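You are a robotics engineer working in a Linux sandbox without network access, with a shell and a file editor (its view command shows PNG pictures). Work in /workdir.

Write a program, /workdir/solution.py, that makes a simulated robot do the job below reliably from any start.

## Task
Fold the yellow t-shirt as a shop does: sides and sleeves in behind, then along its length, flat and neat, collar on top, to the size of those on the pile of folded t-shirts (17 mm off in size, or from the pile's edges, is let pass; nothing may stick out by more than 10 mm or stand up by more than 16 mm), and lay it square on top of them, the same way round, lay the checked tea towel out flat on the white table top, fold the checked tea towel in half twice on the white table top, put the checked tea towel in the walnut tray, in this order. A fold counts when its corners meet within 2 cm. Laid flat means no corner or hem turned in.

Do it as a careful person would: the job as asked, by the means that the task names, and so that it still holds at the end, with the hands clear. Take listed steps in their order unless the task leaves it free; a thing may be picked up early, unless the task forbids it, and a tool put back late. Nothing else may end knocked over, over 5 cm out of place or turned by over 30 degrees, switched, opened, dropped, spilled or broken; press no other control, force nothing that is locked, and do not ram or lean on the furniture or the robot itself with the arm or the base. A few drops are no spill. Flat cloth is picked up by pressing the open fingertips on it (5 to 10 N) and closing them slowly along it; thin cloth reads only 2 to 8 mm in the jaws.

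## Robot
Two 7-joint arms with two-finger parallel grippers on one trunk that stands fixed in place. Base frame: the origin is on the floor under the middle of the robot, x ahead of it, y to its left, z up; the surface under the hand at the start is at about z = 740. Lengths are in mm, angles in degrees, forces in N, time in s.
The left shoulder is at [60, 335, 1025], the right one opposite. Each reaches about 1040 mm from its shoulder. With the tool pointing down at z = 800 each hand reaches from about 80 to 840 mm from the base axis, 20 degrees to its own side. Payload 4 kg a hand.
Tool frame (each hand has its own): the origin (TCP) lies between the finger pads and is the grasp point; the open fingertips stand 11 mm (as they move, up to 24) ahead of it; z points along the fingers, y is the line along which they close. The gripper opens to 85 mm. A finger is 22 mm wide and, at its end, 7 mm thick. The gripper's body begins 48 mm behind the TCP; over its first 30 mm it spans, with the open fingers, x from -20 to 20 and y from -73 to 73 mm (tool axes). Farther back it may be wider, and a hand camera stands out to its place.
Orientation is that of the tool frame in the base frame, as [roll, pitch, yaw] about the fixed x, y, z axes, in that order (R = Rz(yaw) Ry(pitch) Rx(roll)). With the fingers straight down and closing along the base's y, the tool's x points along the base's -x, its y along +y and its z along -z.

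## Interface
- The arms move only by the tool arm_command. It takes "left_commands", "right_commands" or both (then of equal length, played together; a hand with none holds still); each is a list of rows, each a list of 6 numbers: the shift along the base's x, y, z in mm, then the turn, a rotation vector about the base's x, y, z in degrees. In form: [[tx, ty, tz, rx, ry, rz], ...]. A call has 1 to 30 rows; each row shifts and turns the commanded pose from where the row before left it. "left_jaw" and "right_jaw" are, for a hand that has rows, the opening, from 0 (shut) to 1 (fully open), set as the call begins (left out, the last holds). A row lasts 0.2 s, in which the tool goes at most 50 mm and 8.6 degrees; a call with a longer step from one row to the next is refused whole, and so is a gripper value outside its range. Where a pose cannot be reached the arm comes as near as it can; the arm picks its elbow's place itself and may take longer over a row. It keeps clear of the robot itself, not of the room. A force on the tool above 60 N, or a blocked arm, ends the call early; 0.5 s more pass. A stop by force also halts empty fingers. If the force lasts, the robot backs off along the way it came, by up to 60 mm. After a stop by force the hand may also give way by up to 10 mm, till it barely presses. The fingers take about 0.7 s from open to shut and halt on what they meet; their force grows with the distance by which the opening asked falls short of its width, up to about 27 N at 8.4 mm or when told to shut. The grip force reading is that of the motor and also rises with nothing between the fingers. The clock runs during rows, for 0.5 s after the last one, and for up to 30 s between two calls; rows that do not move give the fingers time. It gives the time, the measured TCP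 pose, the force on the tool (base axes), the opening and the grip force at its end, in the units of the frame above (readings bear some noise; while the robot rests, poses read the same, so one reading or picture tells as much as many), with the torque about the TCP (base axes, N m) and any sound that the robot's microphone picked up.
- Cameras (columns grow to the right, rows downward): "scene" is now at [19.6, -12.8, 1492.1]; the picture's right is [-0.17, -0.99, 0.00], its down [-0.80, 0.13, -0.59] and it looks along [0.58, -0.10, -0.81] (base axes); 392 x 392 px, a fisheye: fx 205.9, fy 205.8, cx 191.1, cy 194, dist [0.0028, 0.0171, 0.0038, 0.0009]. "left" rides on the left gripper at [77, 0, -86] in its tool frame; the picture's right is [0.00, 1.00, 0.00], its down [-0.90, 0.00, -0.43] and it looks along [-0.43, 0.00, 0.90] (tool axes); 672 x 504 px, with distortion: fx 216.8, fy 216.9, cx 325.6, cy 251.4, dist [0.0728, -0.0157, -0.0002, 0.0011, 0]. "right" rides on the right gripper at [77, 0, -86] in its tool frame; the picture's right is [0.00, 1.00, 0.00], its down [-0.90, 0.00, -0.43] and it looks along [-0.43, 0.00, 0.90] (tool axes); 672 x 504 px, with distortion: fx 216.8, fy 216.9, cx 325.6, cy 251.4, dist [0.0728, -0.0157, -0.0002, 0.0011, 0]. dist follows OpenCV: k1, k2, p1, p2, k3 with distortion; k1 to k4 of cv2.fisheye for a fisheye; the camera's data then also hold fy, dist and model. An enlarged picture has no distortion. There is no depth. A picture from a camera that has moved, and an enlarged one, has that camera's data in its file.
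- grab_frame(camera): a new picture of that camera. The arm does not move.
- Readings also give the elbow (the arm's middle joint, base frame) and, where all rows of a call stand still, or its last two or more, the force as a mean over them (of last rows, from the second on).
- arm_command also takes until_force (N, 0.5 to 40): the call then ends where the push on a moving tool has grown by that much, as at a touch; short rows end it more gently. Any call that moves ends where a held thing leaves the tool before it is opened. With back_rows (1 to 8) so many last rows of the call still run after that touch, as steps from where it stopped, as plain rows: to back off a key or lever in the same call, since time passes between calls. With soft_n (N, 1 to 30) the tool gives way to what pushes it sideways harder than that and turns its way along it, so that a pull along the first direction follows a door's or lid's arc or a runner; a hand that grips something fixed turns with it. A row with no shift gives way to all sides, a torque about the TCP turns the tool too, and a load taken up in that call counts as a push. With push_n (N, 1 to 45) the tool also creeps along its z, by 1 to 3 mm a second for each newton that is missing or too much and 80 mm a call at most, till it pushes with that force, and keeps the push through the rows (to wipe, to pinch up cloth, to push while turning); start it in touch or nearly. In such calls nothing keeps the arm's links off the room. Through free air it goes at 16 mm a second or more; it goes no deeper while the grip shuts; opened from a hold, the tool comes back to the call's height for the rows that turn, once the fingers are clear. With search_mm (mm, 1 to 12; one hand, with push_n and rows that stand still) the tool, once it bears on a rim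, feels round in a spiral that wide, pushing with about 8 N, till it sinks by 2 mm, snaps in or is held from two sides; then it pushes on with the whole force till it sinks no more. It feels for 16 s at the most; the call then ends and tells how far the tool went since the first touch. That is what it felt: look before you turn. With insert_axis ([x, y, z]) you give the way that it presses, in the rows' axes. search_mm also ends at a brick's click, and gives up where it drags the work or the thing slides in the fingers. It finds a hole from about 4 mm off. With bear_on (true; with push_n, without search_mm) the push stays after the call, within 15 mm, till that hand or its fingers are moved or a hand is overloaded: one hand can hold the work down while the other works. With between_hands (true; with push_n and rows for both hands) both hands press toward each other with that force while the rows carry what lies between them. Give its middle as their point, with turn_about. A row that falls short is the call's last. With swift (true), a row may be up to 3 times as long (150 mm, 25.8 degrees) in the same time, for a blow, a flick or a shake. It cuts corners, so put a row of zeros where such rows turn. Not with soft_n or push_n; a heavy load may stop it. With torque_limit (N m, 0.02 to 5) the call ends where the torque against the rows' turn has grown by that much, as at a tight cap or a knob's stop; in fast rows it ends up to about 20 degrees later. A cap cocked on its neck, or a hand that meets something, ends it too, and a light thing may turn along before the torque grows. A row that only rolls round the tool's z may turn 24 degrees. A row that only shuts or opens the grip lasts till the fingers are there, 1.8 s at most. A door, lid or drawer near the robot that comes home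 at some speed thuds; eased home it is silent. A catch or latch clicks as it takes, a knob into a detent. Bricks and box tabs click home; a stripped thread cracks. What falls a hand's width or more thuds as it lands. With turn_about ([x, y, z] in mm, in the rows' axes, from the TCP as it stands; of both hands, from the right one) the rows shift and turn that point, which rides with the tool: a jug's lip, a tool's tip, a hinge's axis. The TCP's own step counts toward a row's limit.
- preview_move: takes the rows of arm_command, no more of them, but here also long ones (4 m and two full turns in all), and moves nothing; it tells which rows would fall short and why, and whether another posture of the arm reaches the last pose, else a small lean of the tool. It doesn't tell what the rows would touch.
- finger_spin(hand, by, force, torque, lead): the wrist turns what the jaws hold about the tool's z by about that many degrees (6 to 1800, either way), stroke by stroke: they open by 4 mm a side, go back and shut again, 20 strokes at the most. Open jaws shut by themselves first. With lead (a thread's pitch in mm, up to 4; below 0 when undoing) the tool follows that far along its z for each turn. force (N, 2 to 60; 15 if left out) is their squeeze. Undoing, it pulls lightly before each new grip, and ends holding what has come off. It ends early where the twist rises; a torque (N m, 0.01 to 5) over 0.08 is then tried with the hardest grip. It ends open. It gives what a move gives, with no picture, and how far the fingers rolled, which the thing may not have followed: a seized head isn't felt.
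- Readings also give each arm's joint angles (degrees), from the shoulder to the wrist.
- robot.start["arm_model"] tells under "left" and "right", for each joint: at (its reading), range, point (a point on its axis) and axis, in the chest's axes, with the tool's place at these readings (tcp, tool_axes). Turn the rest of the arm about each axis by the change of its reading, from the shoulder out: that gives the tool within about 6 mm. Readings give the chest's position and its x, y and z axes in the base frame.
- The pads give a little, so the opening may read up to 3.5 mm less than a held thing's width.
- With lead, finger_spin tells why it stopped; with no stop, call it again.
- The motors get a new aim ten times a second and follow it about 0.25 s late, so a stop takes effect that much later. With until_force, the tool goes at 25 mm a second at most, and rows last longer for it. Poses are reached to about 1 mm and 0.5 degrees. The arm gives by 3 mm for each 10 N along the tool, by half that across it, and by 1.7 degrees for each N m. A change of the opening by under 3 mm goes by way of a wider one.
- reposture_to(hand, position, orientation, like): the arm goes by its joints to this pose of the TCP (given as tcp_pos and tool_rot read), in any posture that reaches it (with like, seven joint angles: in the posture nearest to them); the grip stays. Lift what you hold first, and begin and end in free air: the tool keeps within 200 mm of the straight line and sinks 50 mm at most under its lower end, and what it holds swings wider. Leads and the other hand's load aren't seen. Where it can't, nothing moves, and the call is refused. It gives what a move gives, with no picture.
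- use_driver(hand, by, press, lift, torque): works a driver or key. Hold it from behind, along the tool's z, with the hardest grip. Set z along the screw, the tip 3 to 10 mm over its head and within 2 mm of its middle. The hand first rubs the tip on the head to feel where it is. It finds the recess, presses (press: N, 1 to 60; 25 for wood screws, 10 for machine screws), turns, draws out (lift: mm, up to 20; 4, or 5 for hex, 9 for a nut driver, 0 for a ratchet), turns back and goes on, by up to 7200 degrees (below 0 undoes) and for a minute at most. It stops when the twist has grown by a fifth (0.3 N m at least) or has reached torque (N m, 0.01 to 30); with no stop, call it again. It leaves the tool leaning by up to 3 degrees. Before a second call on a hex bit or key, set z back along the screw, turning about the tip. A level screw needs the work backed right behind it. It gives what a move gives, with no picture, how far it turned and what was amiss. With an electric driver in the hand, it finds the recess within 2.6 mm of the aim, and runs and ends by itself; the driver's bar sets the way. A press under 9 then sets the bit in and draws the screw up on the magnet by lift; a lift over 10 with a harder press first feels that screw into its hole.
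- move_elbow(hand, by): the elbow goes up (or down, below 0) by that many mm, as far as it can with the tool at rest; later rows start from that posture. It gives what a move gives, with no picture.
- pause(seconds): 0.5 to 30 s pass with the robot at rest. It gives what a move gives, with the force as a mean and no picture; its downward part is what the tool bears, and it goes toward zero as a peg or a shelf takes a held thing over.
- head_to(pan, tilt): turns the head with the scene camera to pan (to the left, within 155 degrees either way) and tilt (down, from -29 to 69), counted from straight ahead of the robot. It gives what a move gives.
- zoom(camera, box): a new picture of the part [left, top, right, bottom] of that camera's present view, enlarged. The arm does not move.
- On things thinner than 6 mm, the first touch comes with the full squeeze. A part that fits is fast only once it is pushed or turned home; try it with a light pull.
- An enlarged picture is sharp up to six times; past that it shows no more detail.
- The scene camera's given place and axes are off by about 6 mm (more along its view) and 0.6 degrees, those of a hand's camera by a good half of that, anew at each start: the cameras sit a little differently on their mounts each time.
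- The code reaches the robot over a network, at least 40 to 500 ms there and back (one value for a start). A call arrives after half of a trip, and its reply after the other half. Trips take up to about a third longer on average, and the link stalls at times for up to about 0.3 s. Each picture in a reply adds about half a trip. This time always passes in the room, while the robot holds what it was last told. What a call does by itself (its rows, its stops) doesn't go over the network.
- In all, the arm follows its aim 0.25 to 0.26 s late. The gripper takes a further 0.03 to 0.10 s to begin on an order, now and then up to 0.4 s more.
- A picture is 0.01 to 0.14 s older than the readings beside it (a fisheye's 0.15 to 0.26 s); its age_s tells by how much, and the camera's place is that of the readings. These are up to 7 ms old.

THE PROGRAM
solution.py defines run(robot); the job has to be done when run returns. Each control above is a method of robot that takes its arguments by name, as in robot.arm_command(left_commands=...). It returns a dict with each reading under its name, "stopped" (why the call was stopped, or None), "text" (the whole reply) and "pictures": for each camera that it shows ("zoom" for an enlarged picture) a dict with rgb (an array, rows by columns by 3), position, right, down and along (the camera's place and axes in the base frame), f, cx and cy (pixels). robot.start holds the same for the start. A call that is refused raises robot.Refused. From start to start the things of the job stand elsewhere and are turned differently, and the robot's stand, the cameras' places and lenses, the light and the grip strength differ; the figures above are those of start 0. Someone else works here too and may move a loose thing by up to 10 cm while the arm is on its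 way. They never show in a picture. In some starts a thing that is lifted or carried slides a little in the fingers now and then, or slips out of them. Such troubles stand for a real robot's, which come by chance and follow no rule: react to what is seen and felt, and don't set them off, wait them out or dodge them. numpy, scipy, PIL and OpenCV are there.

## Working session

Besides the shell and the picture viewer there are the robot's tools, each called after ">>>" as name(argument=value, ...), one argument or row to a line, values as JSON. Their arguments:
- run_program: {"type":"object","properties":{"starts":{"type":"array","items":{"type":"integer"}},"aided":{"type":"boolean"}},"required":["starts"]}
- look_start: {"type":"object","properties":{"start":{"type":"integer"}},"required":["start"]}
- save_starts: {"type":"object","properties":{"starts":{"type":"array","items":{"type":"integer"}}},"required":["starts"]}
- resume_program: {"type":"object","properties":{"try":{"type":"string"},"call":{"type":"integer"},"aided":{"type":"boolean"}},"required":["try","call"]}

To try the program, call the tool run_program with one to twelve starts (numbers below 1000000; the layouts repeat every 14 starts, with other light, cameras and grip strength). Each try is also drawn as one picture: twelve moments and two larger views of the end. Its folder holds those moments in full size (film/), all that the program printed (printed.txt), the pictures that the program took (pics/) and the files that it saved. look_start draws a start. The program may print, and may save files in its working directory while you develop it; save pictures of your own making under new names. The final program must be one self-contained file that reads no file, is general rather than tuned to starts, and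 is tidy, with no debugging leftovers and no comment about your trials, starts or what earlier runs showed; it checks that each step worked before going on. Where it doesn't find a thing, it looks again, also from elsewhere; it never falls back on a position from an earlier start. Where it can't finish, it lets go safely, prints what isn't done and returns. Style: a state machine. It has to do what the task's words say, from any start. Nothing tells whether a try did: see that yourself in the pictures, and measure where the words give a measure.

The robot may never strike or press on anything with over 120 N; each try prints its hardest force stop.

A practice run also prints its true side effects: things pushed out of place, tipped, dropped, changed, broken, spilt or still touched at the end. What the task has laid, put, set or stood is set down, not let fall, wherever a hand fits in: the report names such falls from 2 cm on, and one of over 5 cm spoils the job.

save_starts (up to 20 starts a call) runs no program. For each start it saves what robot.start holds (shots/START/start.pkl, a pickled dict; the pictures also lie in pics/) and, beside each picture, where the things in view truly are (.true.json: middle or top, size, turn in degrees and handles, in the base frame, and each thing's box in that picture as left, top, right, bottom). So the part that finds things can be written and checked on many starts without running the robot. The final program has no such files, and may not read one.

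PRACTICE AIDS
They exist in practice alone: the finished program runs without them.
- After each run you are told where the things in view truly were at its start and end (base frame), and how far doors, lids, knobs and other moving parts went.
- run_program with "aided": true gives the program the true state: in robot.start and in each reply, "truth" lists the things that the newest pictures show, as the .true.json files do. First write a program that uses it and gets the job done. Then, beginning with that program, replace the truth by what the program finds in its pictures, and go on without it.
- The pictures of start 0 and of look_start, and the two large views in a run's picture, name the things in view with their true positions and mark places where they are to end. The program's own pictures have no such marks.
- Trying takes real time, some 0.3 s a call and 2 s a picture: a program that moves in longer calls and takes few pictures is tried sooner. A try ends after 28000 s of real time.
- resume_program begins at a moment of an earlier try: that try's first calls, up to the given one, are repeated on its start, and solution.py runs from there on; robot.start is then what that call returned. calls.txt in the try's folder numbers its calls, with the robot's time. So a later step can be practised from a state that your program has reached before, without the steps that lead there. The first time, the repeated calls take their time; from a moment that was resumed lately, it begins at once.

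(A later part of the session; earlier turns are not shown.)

```bash
cd /workdir && ls . src dev runs && wc -l src/*.py dev/*.py
```

```text
.:
build.sh
dev
log.txt
mont.py
pics
runs
shots
solution.py
src
start0
viz

dev:
common.py
corr4.pkl
e1.py
e2.py
e3.py
fake.py
fake2.py
harness.py
lib0.py
off.py
t1.py
t2.py

runs:
002_start0
003_start10
003_start12
003_start3
003_start4
003_start6
003_start8
004_start1
004_start11
004_start12
004_start15
004_start17
004_start21
004_start25
004_start26
004_start29
004_start3
004_start31
004_start7

src:
a_geometry.py
b_motion.py
c_vision.py
d_towel_vision.py
f_handling.py
   89 src/a_geometry.py
  304 src/b_motion.py
  266 src/c_vision.py
   85 src/d_towel_vision.py
  253 src/f_handling.py
   57 dev/common.py
   61 dev/e1.py
  104 dev/e2.py
   81 dev/e3.py
   30 dev/fake.py
   22 dev/fake2.py
   46 dev/harness.py
   76 dev/lib0.py
   20 dev/off.py
   23 dev/t1.py
    9 dev/t2.py
 1526 total
```

```bash
cd /workdir && cat src/a_geometry.py src/b_motion.py
```

```text
"""Fold a crumpled t-shirt onto its pile; spread a tea towel, fold it and put it in a tray."""
import itertools

import cv2
import numpy as np
from scipy import ndimage, optimize
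from scipy.spatial import cKDTree
from scipy.spatial.transform import Rotation

HANDS = ("left", "right")
SIDE = {"left": 1.0, "right": -1.0}
TABLE_DEPTH = 690.0
CHECK = 21.0
TOWEL_SIZE = np.array([420.0, 220.0])
TRAY_HEIGHT, TRAY_FLOOR = 30.0, 6.0


class Setback(Exception):
    """A step did not work; the state machine lets go, looks again and retries."""


# ---------------------------------------------------------------- plane geometry

def norm(v):
    return np.linalg.norm(v, axis=-1)


def unit(v):
    v = np.asarray(v, float)
    return v / (norm(v)[..., None] + 1e-9)


def ray(degrees):
    a = np.radians(degrees)
    return np.stack([np.cos(a), np.sin(a)], axis=-1)


def heading(v):
    v = np.asarray(v, float)
    return np.degrees(np.arctan2(v[..., 1], v[..., 0]))


def wrap(degrees, period=360.0):
    return (degrees + period / 2) % period - period / 2


def left_of(v):
    return np.stack([-v[..., 1], v[..., 0]], axis=-1)


class Frame:
    """A place and a heading on the table."""

    def __init__(self, origin, angle):
        self.origin = np.array(origin[:2], float)
        self.angle = float(angle)
        self.axes = np.array([ray(self.angle), ray(self.angle + 90)])

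    def world(self, points):
        return self.origin + np.asarray(points, float) @ self.axes

    def local(self, points):
        return (np.asarray(points, float) - self.origin) @ self.axes.T


class Box(Frame):
    """A rectangle on the table; size[0] runs along its heading."""

    def __init__(self, origin, angle, size):
        super().__init__(origin, angle)
        self.size = np.array(size, float)

    def corners(self, margin=0.0):
        signs = np.array([[1, 1], [-1, 1], [-1, -1], [1, -1]])
        return self.world(signs * (self.size / 2 + margin))

    def beyond(self, points):
        """How far points lie outside the rectangle (negative inside)."""
        return (np.abs(self.local(points)) - self.size / 2).max(axis=-1)


def resample(polygon, step):
    """Evenly spaced points round a closed polygon."""
    loop = np.vstack([polygon, polygon[:1]])
    arc = np.r_[0, np.cumsum(norm(np.diff(loop, axis=0)))]
    at = np.linspace(0, arc[-1], max(8, round(arc[-1] / step)), endpoint=False)
    return np.c_[np.interp(at, arc, loop[:, 0]), np.interp(at, arc, loop[:, 1])]


# ---------------------------------------------------------------- arms
# A hand pose is [x, y, height, yaw, lean_x, lean_y]: the middle of the shut fingertips,
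# their lowest point's height over the table, the heading of the camera's side, and the
# angle by which the fingers lean from straight down toward x and y.

SHOULDER = {hand: np.array([60.0, 335.0 * SIDE[hand], 1025.0]) for hand in HANDS}
UPPER_ARM, FOREARM, WRIST_TO_TIP, TCP_TO_TIP = 421.0, 314.0, 334.0, 24.0
MAX_STRETCH, MAX_WRIST_BEND = 712.0, 108.0
MAX_LEAN, MAX_LEAN_BACK = 50.0, 35.0
FULL_OPENING = 85.0
ROW_MM, ROW_DEG = 49.0, 8.4
EMPTY_JAWS = 0.7


def pose(xy, height, yaw, lean=(0.0, 0.0)):
    return np.array([xy[0], xy[1], height, yaw, lean[0], lean[1]], float)


def raised(p, by):
    return p + [0, 0, by, 0, 0, 0]


def pointing(lean):
    """Direction of the fingers for a lean."""
    a = np.radians(norm(lean))[..., None]
    return np.concatenate([unit(lean) * np.sin(a), -np.cos(a)], axis=-1)


def lean_rotation(lean):
    return Rotation.from_rotvec([lean[1], -lean[0], 0], degrees=True)


def tool_rotation(p):
    return lean_rotation(p[4:]) * Rotation.from_euler("xyz", [180, 0, p[3]], degrees=True)


def finger_dip(axes, opening=0.0):
    """How far the lowest corner of a finger lies under the middle of the shut tips."""
    return 11 * abs(axes[2, 0]) + (opening / 2 + 7) * abs(axes[2, 1])


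def finger_retreat(opening):
    """How far the fingertips draw back as the jaws open."""
    return max(0.0, 56.5 - np.sqrt(57.15 ** 2 - (opening / 2 - 5) ** 2))


class Arms:
    """Moves the fingertips of both hands along paths of hand poses."""

    def __init__(self, robot):
        self.robot = robot
        self.reading = robot.start
        self.table_z = 740.0
        self.at = {hand: np.zeros(6) for hand in HANDS}
        self.jaws = dict.fromkeys(HANDS, FULL_OPENING)
        self.sync()

    # -- readings

    def call(self, name, **arguments):
        try:
            reply = getattr(self.robot, name)(**arguments)
        except self.robot.Refused as refusal:
            raise Setback(f"{name} was refused: {refusal}") from refusal
        if "left_tcp_pos" in reply:
            self.reading = reply
        return reply

    def measured(self, hand):
        """Middle of the shut fingertips and the tool's rotation, as read."""
        turn = Rotation.from_euler("xyz", self.reading[hand + "_tool_rot"], degrees=True)
        return self.reading[hand + "_tcp_pos"] + turn.apply([0, 0, TCP_TO_TIP]), turn

    def sync(self, hands=HANDS):
        for hand in hands:
            tip, turn = self.measured(hand)
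            axes = turn.as_matrix()
            lean = unit(axes[:2, 2]) * np.degrees(np.arccos(np.clip(-axes[2, 2], -1, 1)))
            yaw = heading((lean_rotation(lean).inv() * turn).apply([1, 0, 0]))
            roll = -SIDE[hand] * self.reading[hand + "_joint angles"][6]
            near = heading(tip - SHOULDER[hand]) + roll
            height = tip[2] - finger_dip(axes) - self.table_z
            self.at[hand] = pose(tip, height, near + wrap(yaw - near), lean)

    def width(self, hand):
        return self.reading[hand + "_gripper_width"]

    def force(self, hand):
        return np.array(self.reading.get(hand + "_mean force", self.reading[hand + "_contact_force"]))

    def holds(self, hand):
        return EMPTY_JAWS < self.width(hand) and self.jaws[hand] == 0

    # -- a rough model of the arm, elbow up

    def posture(self, hand, p, lean):
        """Elbow, wrist and whether the arm reaches, for one or many leans."""
        fingers = pointing(lean)
        wrist = p[:3] + [0, 0, self.table_z] - WRIST_TO_TIP * fingers
        span = norm(wrist - SHOULDER[hand])[..., None]
        out = (wrist - SHOULDER[hand]) / span
        up = unit([0, 0, 1] - out * out[..., 2:])
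        along = np.minimum((span ** 2 + UPPER_ARM ** 2 - FOREARM ** 2) / (2 * span), UPPER_ARM)
        elbow = SHOULDER[hand] + out * along + up * np.sqrt(UPPER_ARM ** 2 - along ** 2)
        bend = (unit(wrist - elbow) * fingers).sum(axis=-1)
        return elbow, wrist, (span[..., 0] <= MAX_STRETCH) & (bend >= np.cos(np.radians(MAX_WRIST_BEND)))

    def within_reach(self, hand, p):
        """The pose, leaning away from the shoulder as much as the reach needs."""
        leans = p[4:] + np.arange(0, 95, 0.5)[:, None] * unit(p[:2] - SHOULDER[hand][:2])
        reaches = self.posture(hand, p, leans)[2]
        return np.r_[p[:4], leans[reaches.argmax() if reaches.any() else 120]]

    def spheres(self, hand, p):
        elbow, wrist, _ = self.posture(hand, p, p[4:])
        on_tool = np.array([[0, 0, -15, 22], [0, 35, -75, 35], [0, -35, -75, 35], [0, 0, -140, 45],
                            [0, 0, -200, 48], [0, 0, -265, 50], [80, 0, -115, 32], [60, 0, -190, 45],
                            [-40, 0, -105, 28]])
        centres = tool_rotation(p).apply(on_tool[:, :3]) + p[:3] + [0, 0, self.table_z]
        forearm = np.linspace(wrist, elbow, 5)
        return np.vstack([centres, forearm]), np.r_[on_tool[:, 3], [58] * 5]

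    def gap(self, poses):
        """Room between the two arms."""
        (a, ra), (b, rb) = (self.spheres(hand, poses[hand]) for hand in HANDS)
        return (norm(a[:, None] - b) - ra[:, None] - rb).min()

    # -- moving

    def tcp(self, p):
        turn = tool_rotation(p)
        axes = turn.as_matrix()
        return p[:3] + [0, 0, self.table_z + finger_dip(axes)] - TCP_TO_TIP * axes[:, 2], turn

    def row(self, a, b):
        (from_place, from_turn), (to_place, to_turn) = self.tcp(a), self.tcp(b)
        return np.r_[to_place - from_place, (to_turn * from_turn.inv()).as_rotvec(degrees=True)]

    def rows(self, path, hands, scale=1.0):
        """Rows for a path: a list of {hand: pose, "step": mm a row}. Also its last poses."""
        rows = {hand: [] for hand in hands}
        aim = {hand: self.at[hand] for hand in hands}
        now = dict(aim)
        for way in path:
            goal = {hand: way.get(hand, aim[hand]) for hand in hands}
            travel = max(norm(goal[hand][:3] - aim[hand][:3]) for hand in hands)
            count = max(1, int(np.ceil(travel / way.get("step", ROW_MM * scale))))
            for _ in range(6):
                poses = {hand: [now[hand]] + [self.within_reach(hand, p) for p in
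                                              np.linspace(aim[hand], goal[hand], count + 1)[1:]]
                         for hand in hands}
                steps = np.array([[self.row(a, b) for a, b in itertools.pairwise(poses[hand])]
                                  for hand in hands])
                load = np.maximum(norm(steps[..., :3]) / ROW_MM, norm(steps[..., 3:]) / ROW_DEG)
                load = load.max(axis=0) / scale
                if np.median(load) <= 1:
                    break
                count = int(np.ceil(count * np.median(load) * 1.02))
            for hand, of_hand in zip(hands, steps):
                for step, parts in zip(of_hand, np.maximum(1, np.ceil(load)).astype(int)):
                    rows[hand] += [(step / parts).tolist()] * parts
            aim, now = goal, {hand: poses[hand][-1] for hand in hands}
        return rows, now

    def move(self, *path, jaws=None, rest=0, **options):
        """Follow a path, then rest for some rows. jaws: {hand: opening in mm}, set first."""
        jaws = jaws or {}
        self.jaws.update(jaws)
        hands = [hand for hand in HANDS if hand in jaws or any(hand in way for way in path)]
        rows, end = self.rows(path, hands, 2.9 if options.get("swift") else 1.0)
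        rows = {hand: rows[hand] + [[0.0] * 6] * rest for hand in hands}
        openings = {hand + "_jaw": float(np.clip(w / FULL_OPENING, 0, 1)) for hand, w in jaws.items()}
        for first in range(0, len(rows[hands[0]]), 30):
            commands = {hand + "_commands": rows[hand][first:first + 30] for hand in hands}
            reply = self.call("arm_command", **commands, **openings, **options)
            openings = {}
            fell_short = "out of reach" in reply["text"]
            if reply["stopped"] or fell_short:
                self.sync(hands)
                if "until_force" in options and not fell_short:
                    return reply
                raise Setback(reply["stopped"] or "a hand fell short of its path")
        self.at.update(end)
        if "push_n" in options:
            self.sync(hands)
        return self.reading

    def can_follow(self, path):
        hands = [hand for hand in HANDS if any(hand in way for way in path)]
        coarse = [{hand: way[hand] for hand in hands if hand in way} for way in path]
        for scale in (4, 8, 16):
            rows, _ = self.rows(coarse, hands, scale)
            if len(rows[hands[0]]) <= 30:
                break
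        reply = self.call("preview_move", **{hand + "_commands": rows[hand][:30] for hand in hands})
        return "fall short" not in reply["text"]

    def rest_pose(self, hand):
        return pose([380, 520 * SIDE[hand]], 230, 0)

    def reset_posture(self, hand):
        """Go by the joints to the resting pose, with the wrist in the middle of its range."""
        place, turn = self.tcp(self.rest_pose(hand))
        self.call("reposture_to", hand=hand, position=place.tolist(),
                  orientation=turn.as_euler("xyz", degrees=True).tolist(),
                  like=[-30, 12, 0, 102, 0, 66, 30])
        self.sync([hand])

    def withdraw(self, hands=HANDS):
        """Take the hands up and out of the head camera's view."""
        away = [hand for hand in hands if norm(self.at[hand] - self.rest_pose(hand)) > 8]
        if away:
            self.move({hand: raised(self.at[hand], max(0, 130 - self.at[hand][2])) for hand in away},
                      {hand: self.rest_pose(hand) for hand in away})
        for hand in away:
            elbow = self.posture(hand, self.at[hand], self.at[hand][4:])[0]
            joints = self.reading[hand + "_joint angles"]
            if norm(elbow - self.reading[hand + "_elbow"]) > 70 or abs(joints[2]) > 60 or joints[5] < 0:
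                self.reset_posture(hand)

    # -- choosing hands and wrist angles

    def variants(self, hand, track, slack):
        """(cost, track) for the ways a hand can pinch at track[0] and follow the rest."""
        found = []
        for twist in sorted({0, slack / 2, -slack / 2, slack, -slack}, key=abs):
            for half_turns in range(-3, 4):
                turned = np.array(track) + [0, 0, 0, twist + 180 * half_turns, 0, 0]
                roll = np.abs(turned[:, 3] - heading(turned[:, :2] - SHOULDER[hand][:2])).max()
                if roll > 160:
                    continue
                camera = ray(turned[0, 3])
                tilts = np.arange(-MAX_LEAN_BACK, MAX_LEAN + 1)
                miss = np.abs(tilts - turned[0, 4:] @ camera)
                miss[~self.posture(hand, turned[0], tilts[:, None] * camera)[2]] = np.inf
                if np.isinf(miss.min()):
                    continue
                turned[0, 4:] = tilts[miss.argmin()] * camera
                too_far_back = np.maximum(0, -MAX_LEAN_BACK - turned[:, 4:] @ camera)
                turned[:, 4:] += too_far_back[:, None] * camera
                forced = norm(self.within_reach(hand, turned[-1]) - turned[-1]) + too_far_back[-1]
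                cost = 0.5 * abs(twist) + miss.min() + 0.7 * forced + 0.05 * roll + max(0, roll - 125)
                found.append((cost, turned))
        return sorted(found, key=lambda variant: variant[0])[:4]

    def plans(self, tracks, slack=20.0, orders=None):
        """(cost, {hand: track}) for one or two equally long tracks, cheapest first."""
        found = []
        for order in orders or itertools.permutations(HANDS, len(tracks)):
            options = [self.variants(hand, track, slack) for hand, track in zip(order, tracks)]
            for choice in itertools.product(*options):
                plan = {hand: track for hand, (_, track) in zip(order, choice)}
                cost = sum(c for c, _ in choice)
                if len(plan) == 2:
                    gap = min(self.gap({hand: self.within_reach(hand, plan[hand][i]) for hand in HANDS})
                              for i in {0, len(tracks[0]) // 2, len(tracks[0]) - 1})
                    cost += 0.5 * max(0, 50 - gap) + 3 * max(0, 10 - gap)
                found.append((cost, plan))
        return sorted(found, key=lambda plan: plan[0])

    def first_workable(self, plans):
        """The cheapest of the (cost, plan) that the robot says it can follow."""
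        for _, plan in sorted(plans, key=lambda plan: plan[0])[:8]:
            if self.can_follow([{hand: raised(plan[hand][0], 110) for hand in plan}] + as_path(plan)):
                return plan
        raise Setback("no way to reach that")

    def choose(self, tracks, slack=20.0):
        return self.first_workable(self.plans(tracks, slack))

    # -- cloth

    def pinch(self, poses, opening=36.0, hover=110.0, press=7.0):
        """Press the open fingertips on the cloth and shut them along it."""
        drop = finger_retreat(opening)
        self.move({hand: raised(p, hover) for hand, p in poses.items()},
                  {hand: raised(p, 14 - drop) for hand, p in poses.items()},
                  {hand: raised(p, 2 - drop) for hand, p in poses.items()},
                  jaws=dict.fromkeys(poses, opening))
        self.move({hand: self.at[hand] for hand in poses}, rest=2, push_n=press)
        self.move(jaws=dict.fromkeys(poses, 0), rest=1, push_n=press)
        self.check_hold(poses)

    def check_hold(self, hands):
        for hand in hands:
            if not self.holds(hand):
                raise Setback(f"the {hand} hand is empty")

    def let_go(self, hands, opening=30.0, away=None):
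        """Open the jaws and draw the fingers out, shifting by away[hand] on the way up."""
        away = away or {}
        axes = {hand: tool_rotation(self.at[hand]).as_matrix() for hand in hands}
        self.move({hand: raised(self.at[hand], finger_dip(axes[hand], opening) - finger_dip(axes[hand]))
                   for hand in hands}, jaws=dict.fromkeys(hands, opening), rest=1)
        out = {hand: self.at[hand] + pose(away.get(hand, (0, 0)), 12, 0) for hand in hands}
        self.move({**out, "step": 20}, {hand: raised(p, 80) for hand, p in out.items()})


def as_path(plan, first=0, last=None, **extra):
    """The waypoints of a plan as a path."""
    count = len(next(iter(plan.values())))
    return [{**{hand: track[i] for hand, track in plan.items()}, **extra} for i in range(count)[first:last]]
```

```bash
cd /workdir && cat src/c_vision.py src/d_towel_vision.py
```

```text
# ---------------------------------------------------------------- head camera

class Picture:
    """An enlarged picture, which has no distortion, with its camera's corrected place."""

    def __init__(self, data, correction):
        self.data = data
        self.position = data["position"] + correction[:3]
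        axes = np.array([data["right"], data["down"], data["along"]])
        self.axes = Rotation.from_rotvec(correction[3:], degrees=True).apply(axes)

    def pixels(self, points):
        seen = (points - self.position) @ self.axes.T
        return seen[..., :2] / seen[..., 2:] * self.data["f"] + [self.data["cx"], self.data["cy"]]

    def colours(self, points):
        """Colours at a grid of points in space, and which of the points are in the picture."""
        rgb = self.data["rgb"]
        pixels = self.pixels(points).astype(np.float32)
        inside = ((pixels >= 0) & (pixels <= np.array(rgb.shape[1::-1]) - 1)).all(axis=-1)
        return cv2.remap(rgb, pixels, None, cv2.INTER_CUBIC, borderMode=cv2.BORDER_REPLICATE), inside


class TopView:
    """A part of the table redrawn as from above: far is up, left is left."""

    def __init__(self, low, high, mm, height, camera):
        self.high, self.mm, self.height, self.camera = np.array(high, float), mm, height, camera
        self.shape = tuple(np.ceil((self.high - low) / mm).astype(int))
        self.points = self.high - np.moveaxis(np.indices(self.shape), 0, -1) * mm
        self.rgb = self.value = self.warmth = self.yellowness = None

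    def paint(self, rgb):
        """Take colours that are scaled so that the table is grey."""
        self.rgb = rgb
        logs = np.log(cv2.GaussianBlur(rgb, (0, 0), 0.8) + 0.03)
        self.value = rgb.max(axis=-1)
        self.warmth = logs[..., 0] - logs[..., 1]
        self.yellowness = logs[..., 1] - logs[..., 2]

    def place(self, columns_rows):
        return self.high - np.asarray(columns_rows, float)[..., ::-1] * self.mm

    def pixel(self, points):
        return ((self.high - points) / self.mm)[..., ::-1]

    def read(self, image, points):
        at = np.moveaxis(self.pixel(np.atleast_2d(points))[..., ::-1], -1, 0)
        return ndimage.map_coordinates(image, at, order=0 if image.dtype == bool else 1, mode="nearest")

    def disc(self, radius):
        size = 2 * max(1, round(radius / self.mm)) + 1
        return cv2.getStructuringElement(cv2.MORPH_ELLIPSE, (size, size))

    def opened(self, mask, radius):
        return cv2.morphologyEx(mask.astype(np.uint8), cv2.MORPH_OPEN, self.disc(radius)) > 0

    def closed(self, mask, radius):
        return cv2.morphologyEx(mask.astype(np.uint8), cv2.MORPH_CLOSE, self.disc(radius)) > 0

    def grown(self, mask, radius):
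        return cv2.dilate(mask.astype(np.uint8), self.disc(radius)) > 0

    def blurred(self, image, sigma):
        return cv2.GaussianBlur(image.astype(np.float32), (0, 0), sigma / self.mm)

    def area(self, mask):
        return mask.sum() * self.mm ** 2

    def outline(self, mask, step=2.0):
        """The mask's border, counter-clockwise as seen from above."""
        contours, _ = cv2.findContours(mask.astype(np.uint8), cv2.RETR_EXTERNAL, cv2.CHAIN_APPROX_NONE)
        border = self.place(max(contours, key=cv2.contourArea)[:, 0])
        if cv2.contourArea(border.astype(np.float32), oriented=True) < 0:
            border = border[::-1]
        border = resample(ndimage.gaussian_filter1d(border, 1.5, axis=0, mode="wrap"), step)
        return border + outward(border) * self.mm / 2

    def at_height(self, points, height):
        """Where things seen at these points are, if they are that high over the table."""
        shrink = (self.camera[2] - np.asarray(height, float)) / (self.camera[2] - self.height)
        return self.camera[:2] + (points - self.camera[:2]) * shrink[..., None]

    def footprint(self, mask, near_height, far_height):
        """Outline of a thick thing: its near side is seen at its foot, its far side at its top."""
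        border = self.outline(mask)
        facing = (outward(border) * unit(border - self.camera[:2])).sum(axis=1)
        return self.at_height(border, np.interp(facing, [-0.15, 0.15], [near_height, far_height]))


def outward(border, reach=3):
    return -left_of(unit(np.roll(border, -reach, axis=0) - np.roll(border, reach, axis=0)))


def main_patch(mask, weight=None):
    """The connected part of a mask with the most weight, holes filled."""
    labels, count = ndimage.label(mask)
    if count == 0:
        return mask
    sums = ndimage.sum_labels(mask if weight is None else weight, labels, range(1, count + 1))
    return ndimage.binary_fill_holes(labels == 1 + sums.argmax())


class Eye:
    """Looks with the head camera, which is aimed once and then calibrated on the fingertips."""

    def __init__(self, arms):
        self.arms = arms
        self.correction = np.zeros(6)
        self.grey = None
        arms.call("head_to", pan=0, tilt=50)
        self.wide = arms.call("grab_frame", camera="scene")["pictures"]["scene"]

    def camera(self):
        """The camera's place, its height counted from the table."""
        return self.wide["position"] + self.correction[:3] - [0, 0, self.arms.table_z]

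    def picture(self, points):
        """An enlarged picture that shows these points in space."""
        wide = self.wide
        seen = (points - wide["position"]) @ np.array([wide["right"], wide["down"], wide["along"]]).T
        angle = np.arctan2(norm(seen[:, :2]), seen[:, 2])
        bent = angle * (1 + sum(k * angle ** (2 * i + 2) for i, k in enumerate(wide["dist"])))
        pixels = unit(seen[:, :2]) * bent[:, None] * wide["f"] + [wide["cx"], wide["cy"]]
        middle = (pixels.min(axis=0) + pixels.max(axis=0)) / 2
        half = max(28, np.ptp(pixels, axis=0).max() / 2 + 4)
        box = np.clip(np.r_[middle - half, middle + half], 0, len(wide["rgb"])).round()
        reply = self.arms.call("zoom", camera="scene", box=box.astype(int).tolist())
        return Picture(reply["pictures"]["zoom"], self.correction)

    def top_view(self, low, high, mm=1.0, height=0.0, tile=400.0):
        """Put a top view together from pictures that each show about tile mm of the table."""
        low, high = np.array(low, float), np.array(high, float)
        counts = np.ceil((high - low) / [1.25 * tile, tile]).astype(int)
        pictures = []
        for cell in np.ndindex(*counts):
            corners = low + (cell + np.array([[0, 0], [0, 1], [1, 0], [1, 1]])) * (high - low) / counts
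            pictures.append(self.picture(np.c_[corners, [self.arms.table_z + height] * 4]))
        return self.compose(pictures, TopView(low, high, mm, height, self.camera()))

    def compose(self, pictures, view):
        points = np.dstack([view.points, np.full(view.shape, self.arms.table_z + view.height)])
        rgb = np.zeros(view.shape + (3,), np.float32)
        nearest = np.full(view.shape, np.inf)
        for picture in pictures:
            colours, inside = picture.colours(points)
            off_centre = np.abs(picture.pixels(points) - len(picture.data["rgb"]) / 2).max(axis=-1)
            better = inside & (off_centre < nearest)
            rgb[better], nearest[better] = colours[better], off_centre[better]
        view.paint(rgb / self.table_colour(rgb[np.isfinite(nearest)]).astype(np.float32))
        return view

    def table_colour(self, colours):
        """The table's colour among these: the commonest bright tint at first, later the like of it."""
        colours = colours[::5] + 1.0
        tints = -np.diff(np.log(colours), axis=1)
        if self.grey is None:
            bright = colours.min(axis=1) >= np.median(colours.min(axis=1))
            self.grey = np.median(colours[bright], axis=0)
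        alike = norm(tints + np.diff(np.log(self.grey))) < 0.08
        return np.median(colours[alike], axis=0) if alike.mean() > 0.03 else self.grey

    def fingertip(self, hand):
        """(picture data, true point, its pixel) for the end of the dark line between the shut pads."""
        tip, turn = self.arms.measured(hand)
        side, across, down = turn.as_matrix().T
        mark, mm = tip - 11 * side, 0.25
        picture = self.picture(mark + np.array([[-25], [25]]))
        grid = np.arange(-45, 30, mm)[:, None, None] * down + np.arange(-30, 30, mm)[:, None] * across
        grey = cv2.GaussianBlur(picture.colours(mark + grid)[0].mean(axis=-1), (0, 0), 1) + 8
        ridge = np.minimum(np.roll(grey, 9, axis=1), np.roll(grey, -9, axis=1)) - grey
        ridge[:, :9] = ridge[:, -9:] = 0
        row, column = np.unravel_index(ndimage.uniform_filter1d(ridge, 72, axis=0).argmax(), ridge.shape)
        line = ridge[:, max(0, column - 2):column + 3].max(axis=1)
        strength = np.median(line[max(0, row - 30):row + 30])
        if strength < 0.12 * grey[row, column]:
            return None
        end = row + np.argmax(np.cumsum(line[row:] - strength / 2))
        return picture.data, mark, picture.pixels(mark + grid[end, column])

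    def calibrate(self, sightings):
        def errors(correction):
            misses = [(Picture(data, correction).pixels(mark) - pixel) / data["f"] * norm(mark - data["position"])
                      for data, mark, pixel in sightings]
            return np.r_[np.ravel(misses) / 0.6, correction / [7, 7, 7, 0.7, 0.7, 0.7]]

        self.correction = optimize.least_squares(errors, self.correction, loss="soft_l1", f_scale=1.5).x


# ---------------------------------------------------------------- finding things

def fit_box(border):
    """The rectangle that a roughly rectangular outline follows; its heading runs along its length."""
    (x, y), size, angle = cv2.minAreaRect(border.astype(np.float32))
    box = Box((x, y), angle, size) if size[0] >= size[1] else Box((x, y), angle + 90, size[::-1])

    def errors(v):
        return Box(v[:2], v[2], v[3:]).beyond(border)

    v = optimize.least_squares(errors, np.r_[box.origin, box.angle, box.size], loss="cauchy", f_scale=2).x
    return Box(v[:2], v[2], v[3:])


def bounding_box(border, angle):
    local = Frame((0, 0), angle).local(border)
    middle = (local.min(axis=0) + local.max(axis=0)) / 2
    return Box(Frame((0, 0), angle).world(middle), angle, np.ptp(local, axis=0))


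def find_table(view):
    white = main_patch(view.opened((np.hypot(view.warmth, view.yellowness) < 0.09) & (view.value > 0.45), 8))
    if view.area(white) < 2e5:
        raise Setback("the white table top is not in view")
    near = np.median(np.where(white, view.points[..., 0], np.inf).min(axis=0)[white.any(axis=0)]) + 14
    front = view.points[white & (view.points[..., 0] < near + 450)]
    right, left = np.percentile(front[:, 1], [0.3, 99.7])
    depth = min(TABLE_DEPTH, view.points[white][:, 0].max() - near)
    return Box((near + depth / 2, (left + right) / 2), 0, (depth, left - right))


def shirt_mask(view, table):
    yellow = (view.yellowness > 0.45) & (view.yellowness > 1.5 * view.warmth) & (view.warmth > -0.1)
    return main_patch(view.opened(yellow & (table.beyond(view.points) < 60), 1.5))


def red_checks(view):
    return (view.warmth > 0.55) & (view.yellowness < 0.4 * view.warmth) & (view.value > 0.45)


def find_tray(view, table):
    brown = (view.warmth > 0.15) & (view.yellowness > 0.02) & (view.yellowness < 0.5) & (view.value < 0.72)
    wood = main_patch(view.opened(view.closed(brown & (table.beyond(view.points) < 25), 4), 14))
    if view.area(wood) < 2.5e4:
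        raise Setback("the tray is not in view")
    hull = np.zeros(view.shape, np.uint8)
    cv2.fillConvexPoly(hull, cv2.convexHull(np.argwhere(wood)[:, ::-1].astype(np.int32)), 1)
    return fit_box(view.footprint(hull > 0, 0, TRAY_HEIGHT))


def collar_first(border):
    """The rectangle round a folded shirt, headed toward the end that the shoulders and neck notch."""
    angle = fit_box(border).angle
    for _ in range(2):
        box = bounding_box(border, angle)
        local = box.local(border)
        sides = [local[(abs(local[:, 0]) < 0.36 * box.size[0]) & (sign * local[:, 1] > 0.3 * box.size[1])]
                 for sign in (1, -1)]
        slopes = [np.polyfit(*side.T, 1)[0] for side in sides if len(side) > 5]
        angle += np.degrees(np.arctan(np.mean(slopes or [0])))
    box = bounding_box(border, angle)
    local = box.local(border)
    notch = [-box.beyond(border[sign * local[:, 0] > 0.3 * box.size[0]]).mean() for sign in (1, -1)]
    return bounding_box(border, wrap(angle + (180 if notch[1] > notch[0] else 0)))


def find_pile(view, table, height):
    tint = np.hypot(view.warmth, view.yellowness)
    cool = (tint > 0.2) & (view.warmth < 0) & (table.beyond(view.points) < -8)
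    pile = main_patch(view.opened(cool, 12))
    if view.area(pile) < 2e4:
        raise Setback("the pile is not in view")
    hue = np.degrees(np.arctan2(view.yellowness, -view.warmth))
    top = main_patch(view.opened(cool & view.grown(pile, 12) & (abs(hue - np.median(hue[pile])) < 35), 2))
    return collar_first(view.footprint(top, height - 11, height - 11))


# ---------------------------------------------------------------- reading the towel

def towel_mask(view, table):
    """Red and pink checks, and the white ones that lie between them."""
    red = view.opened(red_checks(view) & (table.beyond(view.points) < 60), 1.5)
    tinted = (view.warmth > 0.14) & (view.yellowness < 0.55 * view.warmth) & (view.value > 0.3)
    tinted = view.opened(tinted & view.grown(red, 1.3 * CHECK), 1).astype(np.uint8)
    half = round(0.68 * CHECK / view.mm)
    padded = np.pad(tinted, half + 1)
    bridged = padded.copy()
    for angle in range(0, 180, 10):
        line = np.zeros((2 * half + 1, 2 * half + 1), np.uint8)
        end = np.round(half * ray(angle)).astype(int)
        cv2.line(line, (half - end).tolist(), (half + end).tolist(), 1)
        bridged |= cv2.morphologyEx(padded, cv2.MORPH_CLOSE, line | line[::-1, ::-1])
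    return main_patch(bridged[half + 1:-half - 1, half + 1:-half - 1] > 0, red)


class Cloth:
    """A cloth as it is seen lying on the table."""

    def __init__(self, view, mask, far_height=2.0):
        self.view, self.mask = view, mask
        self.border = view.footprint(mask, 1.0, far_height)
        self.area = cv2.contourArea(self.border.astype(np.float32))
        self.centre = view.points[mask].mean(axis=0)

    def extreme(self, direction):
        return self.border[(self.border @ direction).argmax()]

    def inward(self, point, radius=45.0):
        """Direction from a point of the outline into the cloth."""
        cloth = self.view.points[self.mask]
        near = cloth[norm(cloth - point) < radius]
        return unit((near.mean(axis=0) if len(near) else self.centre) - point)

    def polygon(self, tolerance=5.0):
        """The outline as few straight sides; cut-off corners are restored."""
        points = list(cv2.approxPolyDP(self.border.astype(np.float32), tolerance, True)[:, 0].astype(float))
        while len(points) > 4:
            sides = np.roll(points, -1, axis=0) - points
            turns = wrap(heading(sides) - np.roll(heading(sides), 1))
            both = turns + np.roll(turns, -1)
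            cut = (norm(sides) < 1.6 * CHECK) & (both > 0) & (both < 125) & (np.minimum(turns, both - turns) > 0)
            if abs(turns).min() < 14:
                del points[abs(turns).argmin()]
            elif cut.any():
                i = np.where(cut, norm(sides), np.inf).argmin()
                after = (i + 1) % len(points)
                reach = np.linalg.solve(np.c_[sides[i - 1], sides[after]], sides[i])[0]
                points[i] = points[i] + reach * sides[i - 1]
                del points[after]
            else:
                break
        return np.array(points)


class Towel(Cloth):
    """Its hems run with the checks, so they can be told from most folds."""

    def __init__(self, view, mask):
        super().__init__(view, mask)
        down, right = np.gradient(view.blurred(np.sqrt(np.clip(view.warmth, 0.02, 1)), 1.5))
        slope = (down + 1j * right) * ~view.grown(~mask, 4)
        weave = slope ** 4 / (abs(slope) ** 2 + 1e-12)
        self.weave = [view.blurred(part, 3) for part in (weave.real, weave.imag, abs(weave))]
        self.corners = self.polygon()
        self.sides = np.roll(self.corners, -1, axis=0) - self.corners
        self.turns = wrap(heading(self.sides) - np.roll(heading(self.sides), 1))
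        self.hem_like = np.array([self.with_checks(*side) for side in zip(self.corners, self.sides)])
        self.corner_like = np.array([self.corner_likeness(i) for i in range(len(self.corners))])

    def with_checks(self, start, side):
        """1 where the checks just inside a side run along it, 0 where they run askew."""
        strip = start + np.linspace(0, 1, 40)[:, None, None] * side
        strip = strip + np.arange(4, 30, 3)[:, None] * left_of(unit(side))
        real, imaginary, total = (self.view.read(part, strip).sum() for part in self.weave)
        return max(0.0, np.array([real, imaginary]) @ ray(4 * heading(side)) / (total + 1e-9))

    def corner_likeness(self, i):
        before, after = (side * min(1, 55 / norm(side)) for side in (self.sides[i - 1], self.sides[i]))
        checks = min(self.with_checks(self.corners[i] - before, before), self.with_checks(self.corners[i], after))
        return checks * np.exp(-((self.turns[i] - 90) / 25) ** 2) * min(norm(before), norm(after), 45) / 45
```

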